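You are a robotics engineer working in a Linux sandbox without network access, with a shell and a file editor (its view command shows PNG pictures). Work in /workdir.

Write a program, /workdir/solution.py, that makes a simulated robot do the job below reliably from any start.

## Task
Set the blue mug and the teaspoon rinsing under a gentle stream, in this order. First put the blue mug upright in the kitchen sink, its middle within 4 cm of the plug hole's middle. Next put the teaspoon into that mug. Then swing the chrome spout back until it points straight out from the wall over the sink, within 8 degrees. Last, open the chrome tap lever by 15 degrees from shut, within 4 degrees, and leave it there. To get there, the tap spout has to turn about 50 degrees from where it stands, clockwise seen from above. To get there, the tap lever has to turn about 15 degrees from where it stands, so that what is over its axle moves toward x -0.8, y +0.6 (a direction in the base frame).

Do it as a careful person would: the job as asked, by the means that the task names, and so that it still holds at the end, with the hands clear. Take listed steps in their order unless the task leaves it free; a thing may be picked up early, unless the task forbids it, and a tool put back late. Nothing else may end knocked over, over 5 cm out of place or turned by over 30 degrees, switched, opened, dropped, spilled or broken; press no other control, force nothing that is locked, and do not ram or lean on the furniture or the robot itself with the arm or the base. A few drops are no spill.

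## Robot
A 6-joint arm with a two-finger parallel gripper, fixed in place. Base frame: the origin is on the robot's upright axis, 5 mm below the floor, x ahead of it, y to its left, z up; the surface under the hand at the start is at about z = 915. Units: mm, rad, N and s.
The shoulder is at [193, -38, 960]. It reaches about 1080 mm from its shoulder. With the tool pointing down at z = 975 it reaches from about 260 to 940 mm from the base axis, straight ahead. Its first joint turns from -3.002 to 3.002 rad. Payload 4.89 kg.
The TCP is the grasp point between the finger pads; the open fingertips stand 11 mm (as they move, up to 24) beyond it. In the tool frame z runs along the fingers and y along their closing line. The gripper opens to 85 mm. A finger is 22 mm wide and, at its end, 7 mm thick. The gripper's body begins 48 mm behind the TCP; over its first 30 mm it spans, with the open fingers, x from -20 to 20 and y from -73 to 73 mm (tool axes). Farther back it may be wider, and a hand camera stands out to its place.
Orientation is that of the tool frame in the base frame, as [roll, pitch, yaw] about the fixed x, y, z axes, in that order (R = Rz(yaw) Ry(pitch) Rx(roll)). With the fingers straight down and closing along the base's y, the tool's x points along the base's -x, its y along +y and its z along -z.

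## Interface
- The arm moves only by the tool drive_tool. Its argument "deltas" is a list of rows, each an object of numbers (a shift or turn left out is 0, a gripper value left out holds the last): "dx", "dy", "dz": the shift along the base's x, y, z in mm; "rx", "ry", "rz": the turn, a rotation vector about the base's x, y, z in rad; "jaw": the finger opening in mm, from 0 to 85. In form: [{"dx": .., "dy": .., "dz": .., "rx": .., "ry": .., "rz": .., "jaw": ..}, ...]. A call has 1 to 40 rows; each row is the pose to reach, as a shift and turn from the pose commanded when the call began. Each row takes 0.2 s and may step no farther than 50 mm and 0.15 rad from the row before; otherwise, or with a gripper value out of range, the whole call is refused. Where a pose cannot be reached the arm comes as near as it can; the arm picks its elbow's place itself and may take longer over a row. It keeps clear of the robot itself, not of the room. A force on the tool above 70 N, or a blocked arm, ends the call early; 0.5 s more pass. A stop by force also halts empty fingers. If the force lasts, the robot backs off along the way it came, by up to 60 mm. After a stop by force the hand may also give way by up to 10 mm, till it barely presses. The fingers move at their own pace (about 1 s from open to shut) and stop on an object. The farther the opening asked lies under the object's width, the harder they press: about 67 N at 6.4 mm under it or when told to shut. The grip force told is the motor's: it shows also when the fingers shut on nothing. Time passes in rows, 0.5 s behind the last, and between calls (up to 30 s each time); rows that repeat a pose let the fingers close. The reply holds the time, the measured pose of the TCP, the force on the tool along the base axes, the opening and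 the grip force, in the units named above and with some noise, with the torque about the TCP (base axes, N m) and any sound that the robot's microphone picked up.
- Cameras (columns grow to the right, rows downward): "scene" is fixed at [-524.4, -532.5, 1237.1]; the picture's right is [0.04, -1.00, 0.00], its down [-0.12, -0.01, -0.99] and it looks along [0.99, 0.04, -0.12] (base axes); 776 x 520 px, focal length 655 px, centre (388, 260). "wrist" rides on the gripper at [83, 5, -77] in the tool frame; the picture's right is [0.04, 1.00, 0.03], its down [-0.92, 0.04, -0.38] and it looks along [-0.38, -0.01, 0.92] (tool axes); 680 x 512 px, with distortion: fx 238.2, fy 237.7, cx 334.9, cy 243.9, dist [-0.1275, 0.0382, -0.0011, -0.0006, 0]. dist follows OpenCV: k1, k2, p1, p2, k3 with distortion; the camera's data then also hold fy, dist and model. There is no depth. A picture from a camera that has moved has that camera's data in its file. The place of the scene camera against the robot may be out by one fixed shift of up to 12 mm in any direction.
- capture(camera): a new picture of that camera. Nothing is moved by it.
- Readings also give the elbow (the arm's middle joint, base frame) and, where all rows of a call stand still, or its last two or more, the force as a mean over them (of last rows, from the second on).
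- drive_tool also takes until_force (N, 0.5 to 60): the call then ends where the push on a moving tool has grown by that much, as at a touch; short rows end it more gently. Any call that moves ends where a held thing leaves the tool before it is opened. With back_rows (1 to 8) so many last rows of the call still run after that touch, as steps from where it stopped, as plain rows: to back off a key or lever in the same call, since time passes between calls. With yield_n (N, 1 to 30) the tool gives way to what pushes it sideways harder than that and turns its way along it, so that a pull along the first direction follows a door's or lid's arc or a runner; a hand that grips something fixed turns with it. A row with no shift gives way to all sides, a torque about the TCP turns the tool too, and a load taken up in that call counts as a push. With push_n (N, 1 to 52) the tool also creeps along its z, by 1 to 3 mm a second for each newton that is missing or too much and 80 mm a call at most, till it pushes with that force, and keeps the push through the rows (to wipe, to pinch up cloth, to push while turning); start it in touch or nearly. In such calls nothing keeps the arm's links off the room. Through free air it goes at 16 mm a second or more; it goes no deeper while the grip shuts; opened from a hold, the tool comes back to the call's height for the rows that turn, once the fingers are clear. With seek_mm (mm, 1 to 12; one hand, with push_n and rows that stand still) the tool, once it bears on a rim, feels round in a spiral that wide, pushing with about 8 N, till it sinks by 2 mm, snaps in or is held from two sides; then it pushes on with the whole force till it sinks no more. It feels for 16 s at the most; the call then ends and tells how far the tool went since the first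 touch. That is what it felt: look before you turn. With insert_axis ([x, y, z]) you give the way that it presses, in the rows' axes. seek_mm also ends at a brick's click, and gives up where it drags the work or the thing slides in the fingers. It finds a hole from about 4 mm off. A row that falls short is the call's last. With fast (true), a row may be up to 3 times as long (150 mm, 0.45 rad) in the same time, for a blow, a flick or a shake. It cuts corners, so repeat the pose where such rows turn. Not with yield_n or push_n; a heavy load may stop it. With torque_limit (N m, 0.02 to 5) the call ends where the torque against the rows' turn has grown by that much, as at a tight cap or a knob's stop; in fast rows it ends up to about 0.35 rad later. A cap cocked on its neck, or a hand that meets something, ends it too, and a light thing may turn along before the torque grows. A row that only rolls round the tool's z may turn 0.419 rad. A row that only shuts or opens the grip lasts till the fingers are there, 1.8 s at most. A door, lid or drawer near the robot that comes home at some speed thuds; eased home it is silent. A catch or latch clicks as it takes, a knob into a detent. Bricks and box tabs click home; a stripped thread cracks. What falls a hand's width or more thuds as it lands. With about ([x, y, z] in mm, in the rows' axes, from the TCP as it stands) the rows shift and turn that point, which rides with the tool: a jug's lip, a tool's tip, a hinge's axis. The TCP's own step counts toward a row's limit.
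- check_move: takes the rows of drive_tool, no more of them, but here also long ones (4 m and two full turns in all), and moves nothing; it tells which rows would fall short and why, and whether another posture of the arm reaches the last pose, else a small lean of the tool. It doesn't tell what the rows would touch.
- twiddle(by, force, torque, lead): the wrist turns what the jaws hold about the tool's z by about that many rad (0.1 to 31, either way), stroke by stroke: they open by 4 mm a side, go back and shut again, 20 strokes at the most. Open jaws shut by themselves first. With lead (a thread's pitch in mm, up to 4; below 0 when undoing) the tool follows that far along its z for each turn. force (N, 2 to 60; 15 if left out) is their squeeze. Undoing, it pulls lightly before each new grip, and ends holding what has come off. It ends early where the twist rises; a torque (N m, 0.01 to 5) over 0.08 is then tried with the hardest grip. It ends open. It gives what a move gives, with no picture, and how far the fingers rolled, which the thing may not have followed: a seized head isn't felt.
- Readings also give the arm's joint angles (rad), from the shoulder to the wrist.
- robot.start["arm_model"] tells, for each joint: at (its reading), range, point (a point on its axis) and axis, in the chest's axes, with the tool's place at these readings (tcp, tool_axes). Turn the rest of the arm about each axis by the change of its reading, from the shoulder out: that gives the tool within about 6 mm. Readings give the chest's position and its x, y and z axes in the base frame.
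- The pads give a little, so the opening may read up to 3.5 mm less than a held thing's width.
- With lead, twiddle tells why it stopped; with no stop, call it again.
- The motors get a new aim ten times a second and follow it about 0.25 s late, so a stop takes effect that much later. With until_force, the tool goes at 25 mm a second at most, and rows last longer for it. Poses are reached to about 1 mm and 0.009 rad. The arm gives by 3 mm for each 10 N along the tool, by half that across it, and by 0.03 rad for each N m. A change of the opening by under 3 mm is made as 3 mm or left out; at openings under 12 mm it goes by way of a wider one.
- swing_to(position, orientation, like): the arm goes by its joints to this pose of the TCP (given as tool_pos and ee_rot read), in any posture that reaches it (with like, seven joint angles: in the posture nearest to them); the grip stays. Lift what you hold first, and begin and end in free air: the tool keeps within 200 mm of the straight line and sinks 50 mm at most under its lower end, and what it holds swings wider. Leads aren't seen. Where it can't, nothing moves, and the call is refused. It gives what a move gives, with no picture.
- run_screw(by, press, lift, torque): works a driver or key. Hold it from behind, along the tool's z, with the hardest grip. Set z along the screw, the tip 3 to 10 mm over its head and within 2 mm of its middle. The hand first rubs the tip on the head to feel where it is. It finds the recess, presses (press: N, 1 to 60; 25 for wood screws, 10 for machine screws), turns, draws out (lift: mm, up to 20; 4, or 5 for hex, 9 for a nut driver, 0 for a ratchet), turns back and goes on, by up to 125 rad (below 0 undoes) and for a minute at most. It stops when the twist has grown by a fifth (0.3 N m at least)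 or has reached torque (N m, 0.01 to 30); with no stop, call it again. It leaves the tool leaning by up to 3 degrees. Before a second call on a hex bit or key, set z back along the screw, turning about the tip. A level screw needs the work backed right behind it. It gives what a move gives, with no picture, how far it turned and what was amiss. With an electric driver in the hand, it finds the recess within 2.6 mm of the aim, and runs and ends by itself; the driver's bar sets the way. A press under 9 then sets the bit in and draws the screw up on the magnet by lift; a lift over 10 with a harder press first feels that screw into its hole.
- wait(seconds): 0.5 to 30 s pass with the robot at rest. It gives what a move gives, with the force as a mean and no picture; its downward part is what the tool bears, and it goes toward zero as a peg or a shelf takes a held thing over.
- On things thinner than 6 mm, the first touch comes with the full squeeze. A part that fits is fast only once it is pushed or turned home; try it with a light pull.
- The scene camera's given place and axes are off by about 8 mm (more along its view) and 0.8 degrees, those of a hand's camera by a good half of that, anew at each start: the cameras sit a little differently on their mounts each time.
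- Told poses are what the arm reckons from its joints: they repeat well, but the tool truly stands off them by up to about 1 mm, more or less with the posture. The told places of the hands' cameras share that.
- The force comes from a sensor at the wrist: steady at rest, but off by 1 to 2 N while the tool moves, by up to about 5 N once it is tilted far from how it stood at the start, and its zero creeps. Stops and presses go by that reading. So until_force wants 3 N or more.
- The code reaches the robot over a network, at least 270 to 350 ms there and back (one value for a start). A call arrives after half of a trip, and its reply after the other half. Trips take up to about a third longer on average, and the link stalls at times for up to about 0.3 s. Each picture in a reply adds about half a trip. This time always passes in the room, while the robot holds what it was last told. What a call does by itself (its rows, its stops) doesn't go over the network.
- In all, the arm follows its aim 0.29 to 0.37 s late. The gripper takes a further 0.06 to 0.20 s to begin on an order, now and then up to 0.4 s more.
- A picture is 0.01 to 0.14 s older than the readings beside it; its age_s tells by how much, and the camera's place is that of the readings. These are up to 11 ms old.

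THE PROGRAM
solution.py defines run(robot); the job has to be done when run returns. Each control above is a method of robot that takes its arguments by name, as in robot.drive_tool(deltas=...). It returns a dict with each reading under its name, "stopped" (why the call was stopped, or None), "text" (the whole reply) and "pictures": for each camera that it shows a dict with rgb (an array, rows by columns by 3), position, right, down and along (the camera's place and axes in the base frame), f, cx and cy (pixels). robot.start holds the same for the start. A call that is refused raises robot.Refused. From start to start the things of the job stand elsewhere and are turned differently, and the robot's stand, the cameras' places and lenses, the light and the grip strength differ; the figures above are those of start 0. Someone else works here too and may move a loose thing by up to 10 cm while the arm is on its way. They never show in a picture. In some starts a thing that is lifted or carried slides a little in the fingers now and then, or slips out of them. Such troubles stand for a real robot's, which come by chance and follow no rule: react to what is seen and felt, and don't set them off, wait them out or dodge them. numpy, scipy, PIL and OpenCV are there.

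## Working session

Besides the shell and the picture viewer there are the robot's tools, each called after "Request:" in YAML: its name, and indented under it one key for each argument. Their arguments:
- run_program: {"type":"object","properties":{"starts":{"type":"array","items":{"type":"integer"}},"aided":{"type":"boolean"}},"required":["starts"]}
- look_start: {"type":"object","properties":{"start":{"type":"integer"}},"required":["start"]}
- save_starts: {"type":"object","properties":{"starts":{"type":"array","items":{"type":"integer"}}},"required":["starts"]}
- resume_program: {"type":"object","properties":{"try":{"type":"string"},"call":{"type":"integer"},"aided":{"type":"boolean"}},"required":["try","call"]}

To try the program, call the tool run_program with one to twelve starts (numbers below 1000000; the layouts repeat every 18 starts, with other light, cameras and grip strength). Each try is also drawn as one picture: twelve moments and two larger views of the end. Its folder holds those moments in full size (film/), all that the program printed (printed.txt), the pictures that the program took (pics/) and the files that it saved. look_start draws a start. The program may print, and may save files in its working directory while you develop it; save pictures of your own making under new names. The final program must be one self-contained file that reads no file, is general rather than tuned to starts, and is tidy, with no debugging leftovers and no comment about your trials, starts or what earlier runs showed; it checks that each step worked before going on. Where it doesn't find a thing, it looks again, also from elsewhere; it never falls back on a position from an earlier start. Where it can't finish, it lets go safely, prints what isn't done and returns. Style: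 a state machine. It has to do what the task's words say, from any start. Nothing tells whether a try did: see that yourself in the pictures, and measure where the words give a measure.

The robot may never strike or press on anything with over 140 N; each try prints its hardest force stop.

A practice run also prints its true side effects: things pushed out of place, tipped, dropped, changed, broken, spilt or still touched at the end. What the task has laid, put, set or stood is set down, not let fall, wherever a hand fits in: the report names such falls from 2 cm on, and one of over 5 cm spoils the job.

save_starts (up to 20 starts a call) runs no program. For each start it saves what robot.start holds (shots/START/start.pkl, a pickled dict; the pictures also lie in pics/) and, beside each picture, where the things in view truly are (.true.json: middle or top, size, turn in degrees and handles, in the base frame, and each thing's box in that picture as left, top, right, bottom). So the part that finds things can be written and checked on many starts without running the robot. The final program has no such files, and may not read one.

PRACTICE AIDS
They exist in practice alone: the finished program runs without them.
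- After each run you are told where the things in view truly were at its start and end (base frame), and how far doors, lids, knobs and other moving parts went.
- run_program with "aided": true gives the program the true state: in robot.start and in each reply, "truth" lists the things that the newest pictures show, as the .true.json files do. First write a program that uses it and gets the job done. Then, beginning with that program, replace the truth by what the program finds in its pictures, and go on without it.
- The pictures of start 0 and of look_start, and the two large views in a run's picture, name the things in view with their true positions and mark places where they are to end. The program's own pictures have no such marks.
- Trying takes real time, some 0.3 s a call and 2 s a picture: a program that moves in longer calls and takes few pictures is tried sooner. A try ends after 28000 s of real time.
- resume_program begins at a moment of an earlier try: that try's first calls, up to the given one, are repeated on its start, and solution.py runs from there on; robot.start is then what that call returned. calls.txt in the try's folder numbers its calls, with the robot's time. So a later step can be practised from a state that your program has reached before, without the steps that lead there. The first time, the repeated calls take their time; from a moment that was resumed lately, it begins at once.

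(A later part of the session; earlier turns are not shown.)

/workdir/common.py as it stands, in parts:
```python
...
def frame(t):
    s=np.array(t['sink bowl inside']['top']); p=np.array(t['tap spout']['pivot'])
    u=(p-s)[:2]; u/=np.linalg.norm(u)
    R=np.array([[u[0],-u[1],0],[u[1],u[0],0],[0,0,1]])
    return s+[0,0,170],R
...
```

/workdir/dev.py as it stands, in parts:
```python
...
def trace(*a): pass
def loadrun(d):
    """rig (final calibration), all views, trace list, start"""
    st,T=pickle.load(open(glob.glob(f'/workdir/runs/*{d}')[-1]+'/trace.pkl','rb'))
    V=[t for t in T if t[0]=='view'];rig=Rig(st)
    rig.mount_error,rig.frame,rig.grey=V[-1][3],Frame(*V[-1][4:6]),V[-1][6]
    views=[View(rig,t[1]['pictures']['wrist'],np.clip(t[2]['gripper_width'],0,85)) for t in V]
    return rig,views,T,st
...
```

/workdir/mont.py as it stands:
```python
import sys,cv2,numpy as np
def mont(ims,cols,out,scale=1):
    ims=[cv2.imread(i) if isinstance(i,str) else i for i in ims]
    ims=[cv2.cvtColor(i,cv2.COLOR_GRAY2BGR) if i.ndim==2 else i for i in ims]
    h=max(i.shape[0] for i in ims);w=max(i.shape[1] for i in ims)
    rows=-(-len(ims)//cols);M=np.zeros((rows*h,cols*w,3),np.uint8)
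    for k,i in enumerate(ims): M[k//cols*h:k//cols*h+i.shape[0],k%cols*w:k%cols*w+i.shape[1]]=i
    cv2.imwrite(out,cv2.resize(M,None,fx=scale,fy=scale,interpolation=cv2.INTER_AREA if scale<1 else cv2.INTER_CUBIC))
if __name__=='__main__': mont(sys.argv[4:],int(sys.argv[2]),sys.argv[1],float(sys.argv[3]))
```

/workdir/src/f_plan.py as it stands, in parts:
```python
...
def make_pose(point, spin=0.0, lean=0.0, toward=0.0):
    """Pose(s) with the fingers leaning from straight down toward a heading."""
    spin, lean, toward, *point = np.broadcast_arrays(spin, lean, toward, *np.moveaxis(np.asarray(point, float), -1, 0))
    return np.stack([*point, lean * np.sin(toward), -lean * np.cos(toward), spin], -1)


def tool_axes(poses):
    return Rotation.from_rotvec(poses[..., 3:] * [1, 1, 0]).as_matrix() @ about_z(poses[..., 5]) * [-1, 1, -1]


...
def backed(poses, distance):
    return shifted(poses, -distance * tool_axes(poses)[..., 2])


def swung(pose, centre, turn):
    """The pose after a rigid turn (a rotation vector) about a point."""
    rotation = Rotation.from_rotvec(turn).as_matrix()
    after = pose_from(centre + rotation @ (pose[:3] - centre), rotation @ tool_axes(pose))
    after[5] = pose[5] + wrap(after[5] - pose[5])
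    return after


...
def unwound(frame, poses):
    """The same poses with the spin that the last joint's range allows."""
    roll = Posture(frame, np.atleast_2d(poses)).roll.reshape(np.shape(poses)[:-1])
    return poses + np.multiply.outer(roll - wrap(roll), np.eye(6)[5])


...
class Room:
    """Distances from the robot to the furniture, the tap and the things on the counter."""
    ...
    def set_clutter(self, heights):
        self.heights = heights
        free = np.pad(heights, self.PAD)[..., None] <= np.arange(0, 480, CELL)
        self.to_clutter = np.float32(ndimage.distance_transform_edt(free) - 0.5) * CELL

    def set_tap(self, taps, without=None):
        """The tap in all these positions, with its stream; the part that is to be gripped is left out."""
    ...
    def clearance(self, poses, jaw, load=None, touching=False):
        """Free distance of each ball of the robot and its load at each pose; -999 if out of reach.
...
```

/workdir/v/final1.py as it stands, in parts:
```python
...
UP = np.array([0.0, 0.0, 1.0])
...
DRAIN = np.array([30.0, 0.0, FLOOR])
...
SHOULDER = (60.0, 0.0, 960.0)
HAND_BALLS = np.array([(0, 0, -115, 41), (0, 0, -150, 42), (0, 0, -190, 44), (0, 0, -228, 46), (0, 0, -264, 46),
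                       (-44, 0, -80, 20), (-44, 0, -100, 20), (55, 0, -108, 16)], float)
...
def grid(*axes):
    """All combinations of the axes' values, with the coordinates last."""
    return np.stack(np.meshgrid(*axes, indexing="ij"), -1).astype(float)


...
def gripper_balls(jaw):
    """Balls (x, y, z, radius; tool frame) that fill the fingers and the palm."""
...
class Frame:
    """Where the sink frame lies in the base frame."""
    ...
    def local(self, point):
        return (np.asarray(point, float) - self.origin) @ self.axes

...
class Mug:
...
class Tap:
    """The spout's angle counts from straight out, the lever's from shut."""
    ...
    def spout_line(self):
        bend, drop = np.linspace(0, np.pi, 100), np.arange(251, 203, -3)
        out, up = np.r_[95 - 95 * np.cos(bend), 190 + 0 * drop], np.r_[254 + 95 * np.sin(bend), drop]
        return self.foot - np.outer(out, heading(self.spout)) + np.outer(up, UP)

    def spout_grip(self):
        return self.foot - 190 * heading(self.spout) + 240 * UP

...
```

View /workdir/runs/018_start3612/film.png

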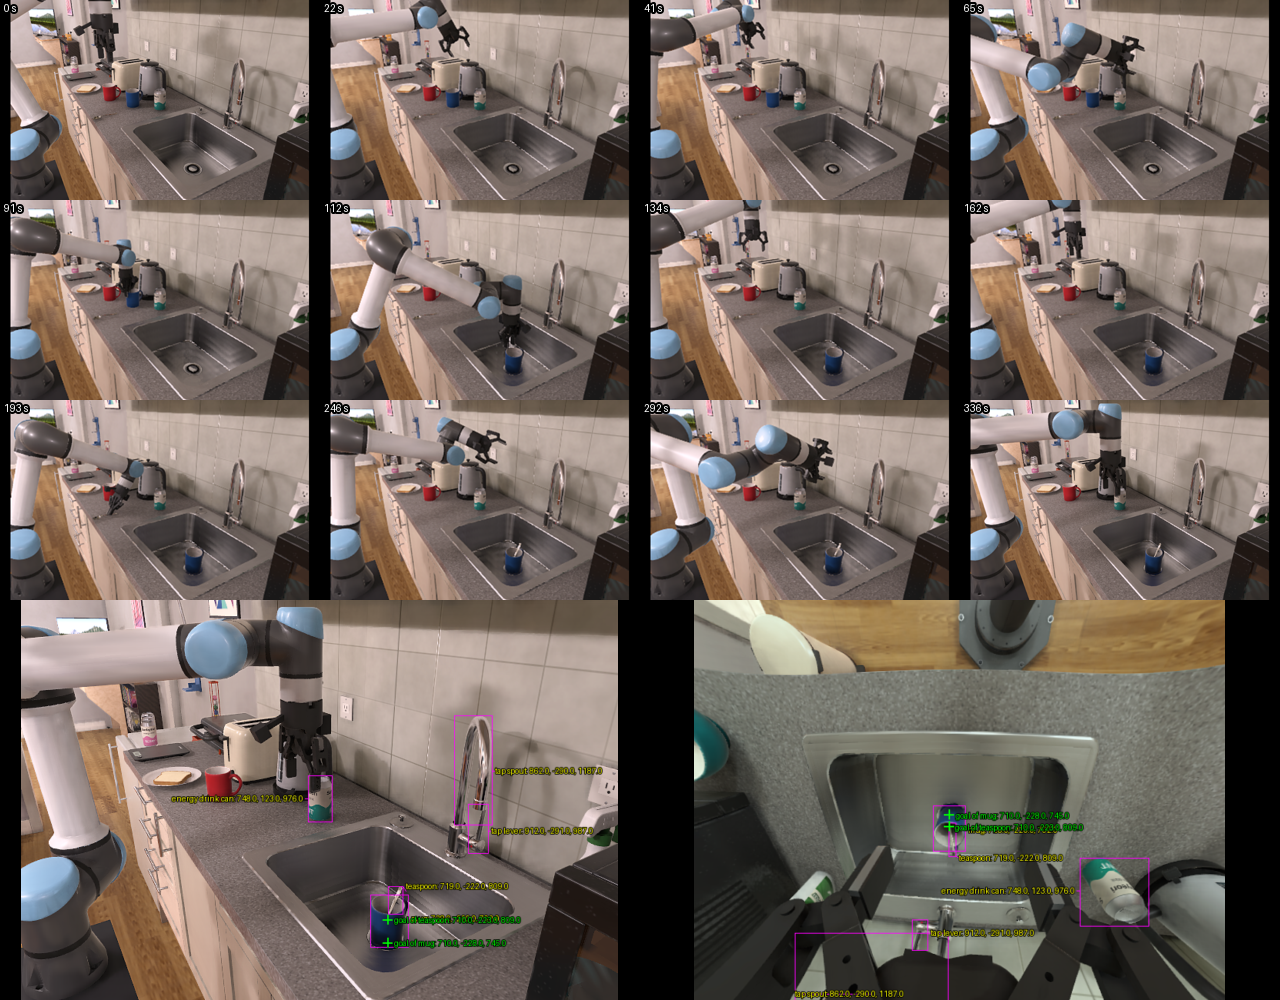

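```bash
cd /workdir && ls runs/018_start3612/pics | head -100 | tr '\n' ' '; cat runs/018_start3612/pics/$(ls runs/018_start3612/pics | grep json | head -3 | tail -1); cat src/b_view.py | head -90; cat common.py
```

```text
000_scene.json 000_scene.png 000_wrist.json 000_wrist.png 001_wrist.json 001_wrist.png 005_wrist.json 005_wrist.png 008_wrist.json 008_wrist.png 012_wrist.json 012_wrist.png 015_wrist.json 015_wrist.png 019_wrist.json 019_wrist.png 022_wrist.json 022_wrist.png 026_wrist.json 026_wrist.png 029_wrist.json 029_wrist.png 032_wrist.json 032_wrist.png 036_wrist.json 036_wrist.png 040_wrist.json 040_wrist.png 043_wrist.json 043_wrist.png 047_wrist.json 047_wrist.png 050_wrist.json 050_wrist.png 054_wrist.json 054_wrist.png 058_wrist.json 058_wrist.png 062_wrist.json 062_wrist.png 065_wrist.json 065_wrist.png 072_wrist.json 072_wrist.png 077_wrist.json 077_wrist.png 091_wrist.json 091_wrist.png 095_wrist.json 095_wrist.png 098_wrist.json 098_wrist.png 102_wrist.json 102_wrist.png 105_wrist.json 105_wrist.png 108_wrist.json 108_wrist.png 112_wrist.json 112_wrist.png 115_wrist.json 115_wrist.png 118_wrist.json 118_wrist.png 122_wrist.json 122_wrist.png 125_wrist.json 125_wrist.png 128_wrist.json 128_wrist.png 132_wrist.json 132_wrist.png 135_wrist.json 135_wrist.png 139_wrist.json 139_wrist.png 143_wrist.json 143_wrist.png 146_wrist.json 146_wrist.png 151_wrist.json 151_wrist.png 161_wrist.json 161_wrist.png 169_wrist.json 169_wrist.png 172_wrist.json 172_wrist.png 175_wrist.json 175_wrist.png 179_wrist.json 179_wrist.png 182_wrist.json 182_wrist.png 185_wrist.json 185_wrist.png 189_wrist.json 189_wrist.png 192_wrist.json 192_wrist.png {"position": [304.6, -64.4, 1372.9], "right": [-0.0101, 0.9982, -0.0592], "down": [0.8839, 0.0366, 0.4663], "along": [0.4677,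 -0.0476, -0.8827], "f": 251.8, "cx": 336.6, "cy": 271.4, "fy": 252.5, "dist": [-0.1272, 0.044, 0.0003, -0.0005, 0], "model": "radial", "age_s": 0.033}

class Frame:
    """Where the sink frame lies in the base frame."""

    def __init__(self, origin, yaw):
        self.origin, self.yaw, self.axes = np.array(origin, float), yaw, about_z(yaw)

    def local(self, point):
        return (np.asarray(point, float) - self.origin) @ self.axes

    def moved(self, shift, turn=0.0):
        return Frame(self.origin + self.axes @ shift, self.yaw + turn)


class Rig:
    """What all wrist pictures share: the lens, the error of its mount and the sink frame."""

    def __init__(self, reading):
        picture = reading["pictures"]["wrist"]
        self.frame = Frame([0, 0, COUNTER_GUESS], 0.0)
        self.mount_error = np.zeros(6)
        self.grey = np.ones(3, np.float32)
        self.focal = np.array([picture["f"], picture.get("fy", picture["f"])], np.float32)
        self.centre = np.array([picture["cx"], picture["cy"]], np.float32) - 0.5
        self.dist = [float(k) for k in picture.get("dist", np.zeros(5))]
        self.size = picture["rgb"].shape[:2]
        tool = Rotation.from_euler("xyz", reading["ee_rot"]).as_matrix()
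        self.eye = (picture["position"] - np.array(reading["tool_pos"])) @ tool
        self.eye_axes = np.array([picture[k] for k in ("right", "down", "along")]) @ tool
        self.rays = self.half_size_rays()

    def half_size_rays(self):
        """Unit rays (camera axes) of the picture at half its size."""
        pixels = grid(np.arange(0.5, self.size[0] - 1, 2), np.arange(0.5, self.size[1] - 1, 2))[..., ::-1]
        flat = cv2.undistortPointsIter(((pixels - self.centre) / self.focal).reshape(-1, 1, 2), np.eye(3),
                                       np.array(self.dist), None, None, (cv2.TERM_CRITERIA_COUNT, 40, 0))
        rays = np.c_[flat[:, 0], np.ones(len(flat))].reshape(pixels.shape[:2] + (3,))
        return (rays / np.linalg.norm(rays, axis=-1, keepdims=True)).astype(np.float32)

    def unhidden(self, jaw):
        """Mask of the pixels that look past the gripper."""
        balls = gripper_balls(jaw)
        to_ball = (balls[:, :3] - self.eye) @ self.eye_axes.T - self.mount_error[:3]
        miss = (to_ball ** 2).sum(1) - np.maximum(self.rays @ to_ball.T, 0) ** 2
        free = (miss > (balls[:, 3] + 5) ** 2).all(-1)
        return cv2.resize(free.astype(np.float32), self.size[::-1], interpolation=cv2.INTER_NEAREST)


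class View:
    """A wrist picture that can be read at points of the sink frame."""

    def __init__(self, rig, picture, jaw):
        self.rig = rig
        self.heights = None
        self.told_place = np.array(picture["position"], float)
        self.told_axes = np.array([picture[k] for k in ("right", "down", "along")], float)
        self.image = np.dstack([picture["rgb"].astype(np.float32), rig.unhidden(jaw)])

    def camera(self, mount_error=None):
        """The camera's place and its axes (as rows)."""
        error = self.rig.mount_error if mount_error is None else mount_error
        axes = Rotation.from_rotvec(error[3:]).as_matrix() @ self.told_axes
        return self.rig.frame.local(self.told_place + error[:3] @ self.told_axes), axes @ self.rig.frame.axes

    def pixels(self, points):
        place, axes = self.camera()
        seen = (np.reshape(points, (-1, 3)).astype(np.float32) - np.float32(place)) @ np.float32(axes.T)
        depth = np.maximum(seen[:, 2], 1.0)
        x, y = seen[:, 0] / depth, seen[:, 1] / depth
        k1, k2, p1, p2, k3 = self.rig.dist
        r2 = np.minimum(x * x + y * y, 4.0)
        radial = 1 + r2 * (k1 + r2 * (k2 + r2 * k3))
        bent = np.stack([x * radial + 2 * p1 * x * y + p2 * (r2 + 2 * x * x),
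                         y * radial + 2 * p2 * x * y + p1 * (r2 + 2 * y * y)], -1)
        bent[(r2 >= 4.0) | (depth <= 1.0)] = -9.0
        return (bent * self.rig.focal + self.rig.centre).reshape(np.shape(points)[:-1] + (2,))

    def colour(self, points):
        """RGB at the points, and whether each is in sight."""
        pixels = self.pixels(points).reshape(-1, 2)
        block = np.resize(pixels, (len(pixels) // 256 + 1, 256, 2))
        read = cv2.remap(self.image, block, None, cv2.INTER_LINEAR).reshape(-1, 4)
        read = read[:len(pixels)].reshape(np.shape(points)[:-1] + (4,))
        return read[..., :3], read[..., 3] > 0.99

    def shade(self, points):
        """Log brightness at the points, and whether each is in sight."""
        rgb, seen = self.colour(points)
        return np.log(rgb[..., 0] + rgb[..., 1] + rgb[..., 2] + 45), seen
import json,pickle,numpy as np
def truth(i):
    t={}
    for c in ['scene','wrist']:
        for x in json.load(open(f'/workdir/shots/{i}/pics/000_{c}.true.json'))['things']: t[x['name']]=x
    return t
def start(i): return pickle.load(open(f'/workdir/shots/{i}/start.pkl','rb'))
def frame(t):
    s=np.array(t['sink bowl inside']['top']); p=np.array(t['tap spout']['pivot'])
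    u=(p-s)[:2]; u/=np.linalg.norm(u)
    R=np.array([[u[0],-u[1],0],[u[1],u[0],0],[0,0,1]])
    return s+[0,0,170],R
import cv2
def camR(p): return np.array([p['right'],p['down'],p['along']],float)
def proj(p,P):
    Q=(np.asarray(P,float)-p['position'])@camR(p).T
    x=Q[...,0]/Q[...,2];y=Q[...,1]/Q[...,2]
    if 'dist' in p:
        k1,k2,p1,p2,k3=p['dist'];r=x*x+y*y;s=1+k1*r+k2*r*r
        x,y=x*s+2*p1*x*y+p2*(r+2*x*x),y*s+p1*(r+2*y*y)+2*p2*x*y
    return np.stack([p['f']*x+p['cx'],p.get('fy',p['f'])*y+p['cy']],-1)
def ray(p,uv):
    K=np.array([[p['f'],0,p['cx']],[0,p.get('fy',p['f']),p['cy']],[0,0,1]])
    n=cv2.undistortPointsIter(np.array(uv,float).reshape(-1,1,2),K,np.array(p.get('dist',[0]*5),float),None,None,(3,50,1e-9))[:,0]
    d=np.c_[n,np.ones(len(n))]@camR(p)
    return d/np.linalg.norm(d,axis=1)[:,None]
def local(p,o,R):
    q=dict(p);q['position']=R.T@(p['position']-o)
    for k in('right','down','along'):q[k]=R.T@p[k]
    return q
def hit(p,uv,ax,val):
    d=ray(p,uv);return p['position']+d*((val-p['position'][ax])/d[:,ax])[:,None]
from mont import mont
def ortho(p,x0,x1,y0,y1,z,s):
    X,Y=np.meshgrid(np.arange(x0,x1,s),np.arange(y0,y1,s),indexing='ij')
    uv=proj(p,np.stack([X,Y,X*0+z],-1)).astype(np.float32)
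    return cv2.remap(p['rgb'][...,::-1],uv[...,0],uv[...,1],cv2.INTER_CUBIC)
```

```bash
cd /workdir && python3 - <<'E'
from dev import *
import os
frames={}
for d in sorted(glob.glob('runs/*/trace.pkl')):
    name=d.split('/')[1]
    try: rig,views,T,st=loadrun(name)
    except Exception as e: continue
    m=[t for t in T if t[0]=='map']
    if not m: continue
    n=int(name.split('start')[1])
    frames[name]=(n%18,rig.frame.origin,rig.frame.yaw,rig.mount_error,rig.eye,rig.eye_axes,m[-1][1])
pickle.dump(frames,open('v/frames.pkl','wb'))
for k,(l,o,y,me,e,ea,H) in sorted(frames.items(),key=lambda x:x[1][0]):
    print(l,k,o,round(np.degrees(y),1),Frame(o,y).local(SHOULDER))
E
sed -n '/^class Tap/,/^def /p' src/e_things.py
```

```text
0 008_start0 [ 336.46 -546.76  915.01] -40.7 [-566.11  234.3    44.99]
0 010_start180 [ 336.74 -547.29  914.85] -40.6 [-566.24  235.54   45.15]
0 012_start180 [ 336.8  -547.08  914.94] -40.6 [-566.16  235.32   45.06]
1 009_start181 [649.51 246.26 910.15] 44.7 [-592.13  239.9    49.85]
2 009_start182 [ 699.03 -131.59  917.14] 6.2 [-621.13  199.69   42.86]
3 008_start3 [707.69 242.67 909.64] 39.5 [-654.21  224.48   50.36]
3 012_start183 [707.66 243.77 908.95] 39.6 [-654.48  224.81   51.05]
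4 008_start4 [ 588.17 -286.16  919.38] -6.6 [-557.46  223.79   40.62]
4 010_start184 [ 590.16 -287.79  919.27] -6.6 [-559.58  225.29   40.73]
4 012_start184 [ 590.19 -287.87  919.31] -6.6 [-559.6   225.43   40.69]
4 014_start202 [ 588.45 -286.81  919.  ] -6.5 [-557.43  225.36   41.  ]
5 009_start185 [ 640.07 -277.44  901.34] -3.9 [-597.49  237.62   58.66]
5 010_start185 [ 640.04 -277.55  901.41] -3.9 [-597.57  237.49   58.59]
5 014_start203 [ 640.36 -277.01  900.88] -3.9 [-597.82  236.98   59.12]
6 009_start186 [ 703.9  -262.94  906.74] 0.2 [-643.06  264.99   53.26]
7 006_start7 [ 659.54 -271.78  905.1 ] -2.5 [-610.86  245.3    54.9 ]
7 007_start7 [ 659.15 -271.65  905.38] -2.5 [-610.42  245.3    54.62]
7 012_start187 [ 660.69 -270.34  903.84] -2.2 [-610.79  246.67   56.16]
8 008_start8 [ 382.87 -580.68  904.98] -38.5 [-613.95  253.95   55.02]
8 009_start188 [ 381.63 -581.16  905.45] -38.5 [-613.69  254.12   54.55]
8 014_start206 [ 381.05 -582.46  905.2 ] -38.5 [-613.95  255.74   54.8 ]
9 009_start189 [ 678.91 -190.8   902.17] 5.4 [-598.42  247.69   57.83]
10 008_start10 [ 720.12 -198.63  915.55] 5.1 [-639.67  256.98   44.45]
10 012_start190 [ 721.15 -198.71  915.16] 5.1 [-640.93  256.53   44.84]
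11 009_start191 [ 682.95 -157.66  916.35] 2.7 [-614.81  186.91   43.65]
11 014_start209 [ 681.95 -158.37  917.2 ] 2.6 [-614.01  186.82   42.8 ]
12 008_start12 [ 680.07 -223.95  914.53] -2.1 [-627.93  200.87   45.47]
12 012_start192 [ 679.78 -224.81  915.56] -2.1 [-627.78  201.42   44.44]
12 014_start192 [ 679.75 -224.72  915.47] -2.1 [-627.7   201.46   44.53]
13 009_start193 [ 700.71 -193.4   903.84] 5.7 [-618.22  256.33   56.16]
14 009_start194 [ 666.91 -322.86  912.48] -6.4 [-639.16  253.1    47.52]
15 009_start195 [ 650.1  -129.76  900.72] 5.2 [-576.07  182.21   59.28]
16 009_start196 [ 661.96 -202.71  914.19] 3.0 [-590.53  233.94   45.81]
16 010_start196 [ 662.02 -202.68  914.16] 3.0 [-590.59  233.91   45.84]
16 014_start196 [ 661.9 -202.8  914.3] 3.1 [-590.18  234.73   45.7 ]
17 009_start197 [ 656.42 -298.72  902.02] -3.5 [-613.75  261.26   57.98]
class Tap:
    """The spout's angle counts from straight out, the lever's from shut."""
    foot: tuple = (235.0, 0.0, 0.0)
    axle: tuple = (235.0, -59.5, 52.5)
    spout: float = 0.0
    lever: float = 0.0
    score: float = 0.0

    def riser_line(self):
        return self.foot + np.outer(np.arange(95, 250, 6), UP)

    def spout_line(self):
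        bend, drop = np.linspace(0, np.pi, 100), np.arange(251, 203, -3)
        out, up = np.r_[95 - 95 * np.cos(bend), 190 + 0 * drop], np.r_[254 + 95 * np.sin(bend), drop]
        return self.foot - np.outer(out, heading(self.spout)) + np.outer(up, UP)

    def spout_grip(self):
        return self.foot - 190 * heading(self.spout) + 240 * UP

    def lever_line(self, out=np.arange(26, 103, 3.0)):
        return self.axle + np.multiply.outer(out, [-np.sin(self.lever), -0.05, np.cos(self.lever)])


def tube_score(views, line, radius):
```

```bash
cd /workdir && cat > t_tap.py <<'E'
from dev import *
frames=pickle.load(open('v/frames.pkl','rb'))
class R: pass
def mk(name):
    l,o,y,me,e,ea,H=frames[name]
    rig=R(); rig.frame=Frame(o,y); rig.mount_error=me; rig.eye=e; rig.eye_axes=ea
    room=Room(rig); room.set_clutter(H); room.mug=Mug(foot=DRAIN.copy())
    return rig,room
def mkplans(rig,*steps):
    turn = unwound(rig.frame, steps[0]) - steps[0]
    return np.stack(steps, 1) + turn[:, None]
def part_gaps(rig,room,tap,part,goal,grips,centre,axis,jaw):
    turn = goal - getattr(tap, part); after = replace(tap, **{part: goal})
    arcs = [np.array([swung(grip, centre, share * turn * axis) for grip in grips]) for share in np.linspace(0, 1, 7)]
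    plans = mkplans(rig,backed(grips, 55), *arcs, backed(arcs[-1], 55))
    room.set_tap([after], without=part)
    g=room.clearance(plans.reshape(-1,6),jaw).reshape(len(plans),9,-1)
    room.set_tap([tap])
    g0=room.clearance(plans[:,0],jaw)
    return plans,g,g0
E
python3 - <<'E'
exec(open('t_tap.py').read())
seen=set()
for name,f in sorted(frames.items(),key=lambda x:x[1][0]):
    if f[0] in seen and f[0]!=12: continue
    seen.add(f[0])
    rig,room=mk(name)
    out=[]
    for sp in (44,50,56):
        tap=Tap(spout=np.radians(sp))
        leans, towards, flips = grid(np.radians([55, 65, 75]), tap.spout + np.radians(np.arange(-45, 46, 15)),[0, np.pi]).reshape(-1, 3).T
        grips = make_pose(tap.spout_grip(), towards + flips, leans, towards)
        plans,g,g0=part_gaps(rig,room,tap,'spout',0,grips,np.array(tap.foot),UP,60.)
        m=g.min((1,2)); ok=(m>2)
        out.append(f"{sp}: n={ok.sum()} n0={(ok&(g0.min(1)>0)).sum()} best={m.max():.0f}")
        if name=='014_start192' and sp==50:
            for k in range(len(m)):
                if m[k]>-900: print('   ',np.degrees([leans[k],towards[k]-tap.spout,flips[k]]),round(m[k]),np.unravel_index(g[k].argmin(),g[k].shape),g.shape,round(g0[k].min()))
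    print(f[0],name,out)
E
```

```text
0 008_start0 ['44: n=9 n0=9 best=52', '50: n=5 n0=5 best=24', '56: n=1 n0=1 best=3']
1 009_start181 ['44: n=7 n0=7 best=46', '50: n=2 n0=2 best=19', '56: n=0 n0=0 best=-3']
2 009_start182 ['44: n=3 n0=3 best=31', '50: n=1 n0=1 best=3', '56: n=0 n0=0 best=-17']
3 008_start3 ['44: n=3 n0=3 best=29', '50: n=0 n0=0 best=1', '56: n=0 n0=0 best=-19']
4 008_start4 ['44: n=9 n0=9 best=52', '50: n=5 n0=5 best=24', '56: n=1 n0=1 best=3']
5 009_start185 ['44: n=7 n0=7 best=44', '50: n=2 n0=2 best=17', '56: n=0 n0=0 best=-4']
6 009_start186 ['44: n=6 n0=6 best=39', '50: n=2 n0=2 best=12', '56: n=0 n0=0 best=-14']
7 006_start7 ['44: n=7 n0=7 best=43', '50: n=2 n0=2 best=15', '56: n=0 n0=0 best=-6']
8 008_start8 ['44: n=7 n0=7 best=44', '50: n=2 n0=2 best=16', '56: n=0 n0=0 best=-5']
9 009_start189 ['44: n=7 n0=7 best=46', '50: n=2 n0=2 best=19', '56: n=0 n0=0 best=-3']
10 008_start10 ['44: n=6 n0=6 best=39', '50: n=2 n0=2 best=11', '56: n=0 n0=0 best=-15']
11 009_start191 ['44: n=3 n0=3 best=29', '50: n=0 n0=0 best=2', '56: n=0 n0=0 best=-18']
12 008_start12 ['44: n=3 n0=3 best=30', '50: n=1 n0=1 best=2', '56: n=0 n0=0 best=-18']
12 012_start192 ['44: n=3 n0=3 best=30', '50: n=1 n0=1 best=2', '56: n=0 n0=0 best=-18']
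    [ 55. -45.   0.] 2 (np.int64(1), np.int64(36)) (42, 9, 46) 18
    [ 55. -30.   0.] -25 (np.int64(1), np.int64(36)) (42, 9, 46) 1
    [ 55. -15.   0.] -13 (np.int64(2), np.int64(36)) (42, 9, 46) 22
    [ 55. -15. 180.] -13 (np.int64(2), np.int64(36)) (42, 9, 46) 23
    [55.  0.  0.] -10 (np.int64(0), np.int64(29)) (42, 9, 46) -10
    [ 55.   0. 180.] 1 (np.int64(3), np.int64(36)) (42, 9, 46) 4
    [ 65. -45.   0.] -5 (np.int64(1), np.int64(36)) (42, 9, 46) 4
    [ 65. -30.   0.] -39 (np.int64(1), np.int64(36)) (42, 9, 46) -39
    [ 65. -15.   0.] -51 (np.int64(1), np.int64(36)) (42, 9, 46) -13
    [65.  0.  0.] -29 (np.int64(1), np.int64(23)) (42, 9, 46) -25
    [ 65.   0. 180.] -29 (np.int64(1), np.int64(23)) (42, 9, 46) -25
    [ 75. -45.   0.] -18 (np.int64(1), np.int64(36)) (42, 9, 46) -9
    [ 75. -30.   0.] -54 (np.int64(1), np.int64(36)) (42, 9, 46) -48
12 014_start192 ['44: n=3 n0=3 best=30', '50: n=1 n0=1 best=2', '56: n=0 n0=0 best=-18']
13 009_start193 ['44: n=7 n0=7 best=43', '50: n=2 n0=2 best=16', '56: n=0 n0=0 best=-6']
14 009_start194 ['44: n=6 n0=6 best=38', '50: n=2 n0=2 best=10', '56: n=0 n0=0 best=-11']
15 009_start195 ['44: n=6 n0=6 best=37', '50: n=2 n0=2 best=10', '56: n=0 n0=0 best=-10']
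16 009_start196 ['44: n=7 n0=7 best=45', '50: n=2 n0=2 best=18', '56: n=0 n0=0 best=-3']
17 009_start197 ['44: n=7 n0=7 best=45', '50: n=2 n0=2 best=18', '56: n=0 n0=0 best=-4']
```

```bash
cd /workdir && for r in 009_start182 009_start191 012_start183 014_start192 014_start203 014_start206 014_start202 012_start190; do echo == $r; awk '/STATE SWING_SPOUT/{p=1} /STATE CHECK_LEVER/{p=0} p' runs/$r/notes.txt | grep -v "  view" | cut -c1-200; done; grep -h "^Tap" runs/009*/notes.txt | awk '{print $NF}' | awk '$1>30' | sort -n | tr '\n' ' '
```

```text
== 009_start182
STATE SWING_SPOUT
choose 7 42 28.532 28.532 [ 12.59  31.81 273.08  -0.68  -0.68  -0.79]
  mv t 247.1 3 [-70.31 -55.36 356.16   0.45  -1.05   1.98] jaw 60.0 60.5 0.1 [0.8, 1.1, 0.6]  
  mv t 255.6 11 [ 108.98 -143.09  241.76    0.06   -0.96    0.07] jaw 60.0 60.5 0.0 [0.0, 1.4, 0.4]  
  mv t 258.3 3 [ 108.83 -144.48  241.56    0.06   -0.96    0.07] jaw 19.0 22.7 30.3 [-2.8, -0.6, 1.0]  
  mv t 274.6 36 [ 41.96   0.47 241.86  -0.68  -0.67  -0.79] jaw 19.0 22.7 30.1 [-14.3, -2.9, -0.5]  
  mv t 277.2 3 [ 43.1    0.75 241.66  -0.68  -0.67  -0.79] jaw 60.0 59.9 0.1 [-0.6, 1.0, -0.5]  
STATE CHECK_SPOUT
choose 713 1260 241.614 95.66 [ 48.17 167.55 356.91  -0.74  -0.88   0.87]
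  mv t 285.7 3 [ 48.45 167.94 357.26  -0.75  -0.88   0.87] jaw 85.0 85.3 0.2 [-0.5, 1.5, -0.2]  
choose 801 1260 247.08 112.18 [-66.86   2.66 356.91   0.19  -1.13   1.73]
choose 495 1260 251.909 116.167 [-69.42 -15.54 356.91   0.27  -1.12   1.81]
Tap(foot=[234.38   0.6    0.62] axle=[235.  -59.5  52.5] spout=0.0 lever=0.0 score=0.5) 0.115
== 009_start191
STATE SWING_SPOUT
choose 5 42 22.431 22.431 [ 13.32  32.16 271.48  -0.68  -0.68  -0.79]
  mv t 248.8 3 [-70.67 -57.97 348.35   0.45  -1.06   1.98] jaw 60.0 60.0 0.1 [2.7, 2.5, 0.5]  
  mv t 257.2 12 [ 113.02 -145.15  239.75    0.09   -0.95    0.09] jaw 60.0 60.0 0.0 [1.3, 1.4, 1.3]  
  mv t 259.3 3 [ 112.91 -145.34  239.55    0.09   -0.95    0.09] jaw 19.0 22.3 25.3 [1.1, 0.7, 0.9]  
  mv t 277.8 3 [ 45.35   1.11 240.45  -0.67  -0.68  -0.78] jaw 60.0 60.0 0.1 [0.5, -0.4, 0.1]  
STATE CHECK_SPOUT
choose 710 1260 241.732 104.318 [ 45.2  167.11 348.7   -0.74  -0.88   0.87]
  mv t 286.8 3 [ 44.51 167.54 348.95  -0.75  -0.88   0.87] jaw 85.0 85.1 0.1 [1.3, 0.0, 0.2]  
choose 816 1260 251.775 113.039 [-68.46   0.12 348.7    0.19  -1.13   1.73]
choose 503 1260 243.549 117.022 [-70.82 -18.2  348.7    0.27  -1.12   1.81]
Tap(foot=[235.32  -0.37   0.05] axle=[235.  -59.5  52.5] spout=-0.0 lever=0.0 score=0.5) -0.122
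== 012_start183
STATE SWING_SPOUT
choose 4 42 19.419 19.419 [ 12.74  31.89 270.9   -0.68  -0.68  -0.79]
  mv t 352.1 3 [-69.44 -61.14 359.45   0.46  -1.06   1.98] jaw 60.0 60.0 0.0 [-0.3, 1.7, -3.0]  
  mv t 360.4 11 [ 113.09 -147.18  239.35    0.09   -0.96    0.1 ] jaw 60.0 60.0 0.1 [-1.0, 1.1, -2.5]  
  mv t 362.8 3 [ 113.59 -146.42  239.45    0.09   -0.95    0.1 ] jaw 19.0 22.4 31.3 [-3.0, 0.4, -3.0]  
  mv t 381.8 3 [ 44.54  -0.33 239.65  -0.68  -0.68  -0.79] jaw 60.0 60.0 0.1 [-1.6, 1.3, -2.3]  
STATE CHECK_SPOUT
choose 755 1260 263.273 96.184 [ 43.12 163.96 359.11  -0.74  -0.88   0.87]
  mv t 390.6 3 [ 43.1  163.96 359.55  -0.74  -0.88   0.87] jaw 85.0 85.1 0.1 [-1.4, 1.2, -3.3]  
choose 805 1260 260.106 114.418 [-67.42  -3.51 359.11   0.19  -1.13   1.73]
choose 495 1260 260.417 90.765 [-46.41 -73.59 397.11   0.47  -0.86   2.07]
Tap(foot=[234.09   0.21  -0.34] axle=[235.  -59.5  52.5] spout=0.01 lever=0.0 score=0.44) 0.366
== 014_start192
STATE SWING_SPOUT
choose 5 42 23.419 23.419 [ 13.09  33.27 271.11  -0.68  -0.68  -0.79]
  mv t 436.1 3 [-70.51 -50.74 351.93   0.45  -1.05   1.98] jaw 60.0 60.3 0.0 [-2.3, -3.0, -2.4]  
  mv t 444.7 12 [ 112.49 -143.88  239.33    0.09   -0.95    0.09] jaw 60.0 60.3 0.1 [-2.2, -3.4, -2.1]  
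  mv t 447.1 3 [ 112.21 -144.19  239.43    0.08   -0.95    0.09] jaw 19.0 22.4 33.7 [-4.4, -5.3, -2.3]  
  mv t 455.3 36 [ 62.06 -79.42 239.33  -0.33  -0.9   -0.35] jaw 19.0 22.4 33.9 [-5.2, -6.5, -2.8]  
  mv t 463.5 36 [ 43.92   1.76 239.43  -0.68  -0.68  -0.79] jaw 19.0 22.4 33.4 [-9.0, -3.4, -2.6]  
  mv t 466.1 3 [ 43.91   2.06 239.43  -0.68  -0.67  -0.79] jaw 60.0 60.1 0.1 [-1.6, -2.4, -2.7]  
STATE CHECK_SPOUT
choose 726 1260 240.292 97.661 [ 52.36 170.37 352.57  -0.74  -0.88   0.87]
  mv t 474.9 3 [ 51.65 169.97 352.53  -0.75  -0.89   0.87] jaw 85.0 85.3 0.1 [-1.7, -2.6, -2.6]  
choose 797 1260 249.716 111.416 [-66.27   7.67 352.57   0.19  -1.13   1.73]
choose 494 1260 260.039 115.282 [-69.22 -10.5  352.57   0.27  -1.12   1.81]
Tap(foot=[234.41   0.88   0.07] axle=[235.  -59.5  52.5] spout=-0.0 lever=0.0 score=0.46) -0.188
== 014_start203
== 014_start206
STATE SWING_SPOUT
choose 6 42 39.928 32.32 [  7.41  37.91 265.38  -0.8   -0.8   -0.79]
  mv t 464.0 3 [-49.25 -43.86 390.7    0.39  -0.89   1.97] jaw 60.0 59.8 0.1 [-0.6, 0.3, 0.9]  
  mv t 472.5 11 [ 109.84 -142.55  242.4     0.1    -1.13    0.08] jaw 60.0 59.8 0.0 [-0.4, 0.5, 1.6]  
  mv t 475.0 3 [ 109.39 -143.42  242.2     0.09   -1.13    0.09] jaw 19.0 22.4 19.4 [-2.5, -0.7, 1.7]  
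  mv t 495.4 3 [ 42.58   4.07 242.4   -0.81  -0.8   -0.79] jaw 60.0 60.5 0.0 [-0.7, -0.4, 1.2]  
STATE CHECK_SPOUT
choose 753 1260 248.663 96.74 [ 52.32 167.37 353.61  -0.74  -0.88   0.87]
  mv t 504.3 3 [ 52.43 167.84 353.8   -0.74  -0.88   0.87] jaw 85.0 85.0 0.1 [-0.6, -0.3, 0.9]  
choose 783 1260 253.845 103.391 [-44.22  64.7  353.61  -0.11  -1.14   1.47]
choose 475 1260 256.346 110.969 [-66.82 -12.3  353.61   0.27  -1.12   1.81]
Tap(foot=[234.29   0.28   1.18] axle=[235.  -59.5  52.5] spout=-0.01 lever=0.0 score=0.43) -0.445
== 014_start202
STATE SWING_SPOUT
choose 7 42 41.626 34.704 [  9.43  36.81 263.53  -0.8   -0.8   -0.79]
  mv t 432.8 3 [-62.91  11.18 353.2    0.16  -1.14   1.71] jaw 60.0 60.4 0.0 [-0.9, 0.2, -0.3]  
  mv t 440.0 11 [ 114.95 -145.95  240.2     0.11   -1.13    0.1 ] jaw 60.0 60.4 0.2 [-1.6, -0.3, -0.9]  
  mv t 442.7 3 [ 115.18 -145.32  240.4     0.12   -1.13    0.1 ] jaw 19.0 22.4 16.0 [0.4, 1.8, -0.4]  
  mv t 455.9 28 [ 54.28 -53.91 240.3   -0.53  -1.    -0.49] jaw 19.0 22.4 16.2 [9.0, -0.5, 1.5]  
  mv t 462.4 28 [ 46.08  -0.29 240.3   -0.8   -0.8   -0.78] jaw 19.0 22.4 15.9 [14.4, -4.1, 2.8]  
  mv t 465.4 3 [ 46.18  -0.28 240.3   -0.8   -0.8   -0.78] jaw 60.0 60.0 0.0 [0.3, -1.2, 0.0]  
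STATE CHECK_SPOUT
choose 714 1260 228.981 96.762 [ 53.16 168.52 353.18  -0.74  -0.88   0.87]
  mv t 473.6 3 [ 52.53 168.91 353.6   -0.74  -0.88   0.87] jaw 85.0 85.2 0.0 [0.2, -1.0, -0.5]  
choose 774 1260 232.219 109.275 [-64.34   7.08 353.18   0.19  -1.13   1.73]
choose 475 1260 247.769 113.211 [-67.25 -10.94 353.18   0.27  -1.12   1.81]
Tap(foot=[234.58   0.46  -0.58] axle=[235.  -59.5  52.5] spout=-0.01 lever=0.0 score=0.47) -0.626
== 012_start190
STATE SWING_SPOUT
choose 5 42 27.096 27.096 [ 13.2   32.26 272.6   -0.68  -0.68  -0.79]
  mv t 433.5 3 [-70.6  -59.47 356.54   0.45  -1.06   1.97] jaw 60.0 60.4 0.1 [-0.7, 0.0, -4.2]  
  mv t 441.7 11 [ 115.26 -147.09  241.04    0.1    -0.96    0.1 ] jaw 60.0 60.4 0.2 [-0.7, 0.2, -3.4]  
  mv t 444.4 3 [ 115.97 -145.95  241.24    0.1    -0.95    0.11] jaw 19.0 22.4 17.0 [0.1, 2.7, -3.0]  
  mv t 460.9 36 [ 45.51  -0.23 241.14  -0.68  -0.68  -0.79] jaw 19.0 22.4 16.7 [10.2, -1.4, -0.1]  
  mv t 463.4 3 [ 45.51  -0.23 241.14  -0.68  -0.68  -0.79] jaw 60.0 60.1 0.0 [-0.1, -0.4, -1.1]  
STATE CHECK_SPOUT
choose 694 1260 228.377 30.858 [ 44.64 167.   356.57  -0.74  -0.88   0.87]
  mv t 472.0 3 [ 44.36 167.33 356.84  -0.74  -0.88   0.87] jaw 85.0 85.1 0.1 [0.7, -0.4, -1.6]  
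choose 723 1260 229.882 114.805 [-68.73  -0.38 356.57   0.19  -1.13   1.73]
choose 471 1260 230.116 119.037 [-71.06 -18.72 356.57   0.27  -1.12   1.81]
Tap(foot=[234.25   0.73   0.88] axle=[235.  -59.5  52.5] spout=-0.01 lever=0.0 score=0.5) -0.373
48.786 48.824 48.863 48.946 49.085 49.495 49.59 49.661 49.689 49.83 49.934 49.936 50.038 50.063 50.204 50.221 50.281 50.375 50.611 50.694 50.794 50.832 50.866 50.968 
```

```bash
cd /workdir && python3 - <<'E'
exec(open('t_tap.py').read())
seen=set()
L=[25,35,45,55,65];Tw=np.arange(-90,46,15)
for sp in (50,58):
  G=[];seen=set()
  for name,f in sorted(frames.items(),key=lambda x:x[1][0]):
    if f[0] in seen: continue
    seen.add(f[0])
    rig,room=mk(name)
    tap=Tap(spout=np.radians(sp))
    leans, towards, flips = grid(np.radians(L), tap.spout + np.radians(Tw),[0, np.pi]).reshape(-1, 3).T
    grips = make_pose(tap.spout_grip(), towards + flips, leans, towards)
    plans,g,g0=part_gaps(rig,room,tap,'spout',0,grips,np.array(tap.foot),UP,60.)
    G.append(np.minimum(g.min((1,2)),g0.min(1)).reshape(len(L),len(Tw),2))
  G=np.array(G)
  # clearance of hand from spout itself in grip
  balls=np.vstack([gripper_balls(60.),HAND_BALLS,np.r_[rig.eye-12*rig.eye_axes[2],24]])
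  c=grips[:,None,:3]+balls[:,:3]@tool_axes(grips).swapaxes(1,2)
  own=(spatial.cKDTree(tap.spout_line()).query(c)[0]-11-balls[:,3]).min(1).reshape(len(L),len(Tw),2)
  print('spout',sp,Tw)
  for fl in (0,1):
    print('flip',fl,'min over layouts');print(G.min(0)[...,fl].round());print('max');print(G.max(0)[...,fl].round())
    if sp==50: print('own');print(own[...,fl].round())
E
```

```text
spout 50 [-90 -75 -60 -45 -30 -15   0  15  30  45]
flip 0 min over layouts
[[   8.   13.   14.   15. -999. -999. -999. -999. -999. -999.]
 [  16.   17.   18.   19.   20. -999. -999. -999. -999. -999.]
 [  21.   22.   22.   19.    8.   18. -999. -999. -999. -999.]
 [  25.   26.   26.    1.  -27.  -15. -999. -999. -999. -999.]
 [  29.   29.   30.   -6.  -42.  -52. -999. -999. -999. -999.]]
max
[[   8.   13.   14.   15.   15.   15.   15. -999. -999. -999.]
 [  16.   17.   18.   19.   20.   21.    4. -999. -999. -999.]
 [  21.   22.   22.   23.   23.   24.    1. -999. -999. -999.]
 [  25.   26.   26.   24.   -1.    4.   -2. -999. -999. -999.]
 [  29.   29.   30.   18.  -14.  -27.  -29. -999. -999. -999.]]
own
[[-8. -5. -5. -7. -7. -8. -8. -8. -7. -7.]
 [-2. -0.  1.  2.  3.  4.  4.  4.  3.  2.]
 [ 5.  8. 11. 13. 13. 13. 14. 13. 13. 13.]
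 [15. 16. 16. 16. 16. 16. 16. 16. 16. 16.]
 [16. 16. 16. 16. 16. 16. 16. 16. 16. 16.]]
flip 1 min over layouts
[[-999. -999. -999. -999. -999. -999. -999. -999. -999. -999.]
 [-999. -999. -999. -999. -999. -999. -999. -999. -999. -999.]
 [-999. -999. -999. -999. -999.   19. -999. -999. -999. -999.]
 [-999. -999. -999. -999. -999.  -15. -999. -999. -999. -999.]
 [-999. -999. -999. -999. -999. -999. -999. -999. -999. -999.]]
max
[[-999. -999. -999. -999. -999.   15.   15. -999. -999. -999.]
 [-999. -999. -999. -999. -999.   21.   21. -999. -999. -999.]
 [-999. -999. -999. -999. -999.   24.   16. -999. -999. -999.]
 [-999. -999. -999. -999. -999.    4.    1. -999. -999. -999.]
 [-999. -999. -999. -999. -999.  -27.  -29. -999. -999. -999.]]
own
[[-8. -5. -2. -1. -4. -8. -9. -5.  1. -1.]
 [ 2.  5.  7.  8.  6.  6.  7.  8.  8.  8.]
 [11. 11. 12. 13. 13. 13. 14. 13. 13. 13.]
 [16. 16. 16. 16. 16. 16. 16. 16. 16. 16.]
 [16. 16. 16. 16. 16. 16. 16. 16. 16. 16.]]
spout 58 [-90 -75 -60 -45 -30 -15   0  15  30  45]
flip 0 min over layouts
[[   8.   13.   14. -999. -999. -999. -999. -999. -999. -999.]
 [  16.   17.   18.   19. -999. -999. -999. -999. -999. -999.]
 [  21.   22.   14.   -1.    8. -999. -999. -999. -999. -999.]
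 [  25.   26.    1.  -32.  -31. -999. -999. -999. -999. -999.]
 [  29.   29.   -5.  -43.  -76. -999. -999. -999. -999. -999.]]
max
[[   8.   13.   14.   15.   15.   12. -999. -999. -999. -999.]
 [  16.   17.   18.   19.   20.    1. -999. -999. -999. -999.]
 [  21.   22.   22.   17.   20.    0. -999. -999. -999. -999.]
 [  25.   26.   22.   -9.  -14.   -5. -999. -999. -999. -999.]
 [  29.   29.   16.  -18.  -49.  -30. -999. -999. -999. -999.]]
flip 1 min over layouts
[[-999. -999. -999. -999. -999. -999. -999. -999. -999. -999.]
 [-999. -999. -999. -999. -999. -999. -999. -999. -999. -999.]
 [-999. -999. -999. -999. -999. -999. -999. -999. -999. -999.]
 [-999. -999. -999. -999. -999. -999. -999. -999. -999. -999.]
 [-999. -999. -999. -999. -999. -999. -999. -999. -999. -999.]]
max
[[-999. -999. -999. -999. -999.   15. -999. -999. -999. -999.]
 [-999. -999. -999. -999. -999.   21. -999. -999. -999. -999.]
 [-999. -999. -999. -999. -999.   12. -999. -999. -999. -999.]
 [-999. -999. -999. -999. -999.    0. -999. -999. -999. -999.]
 [-999. -999. -999. -999. -999.  -30. -999. -999. -999. -999.]]
```

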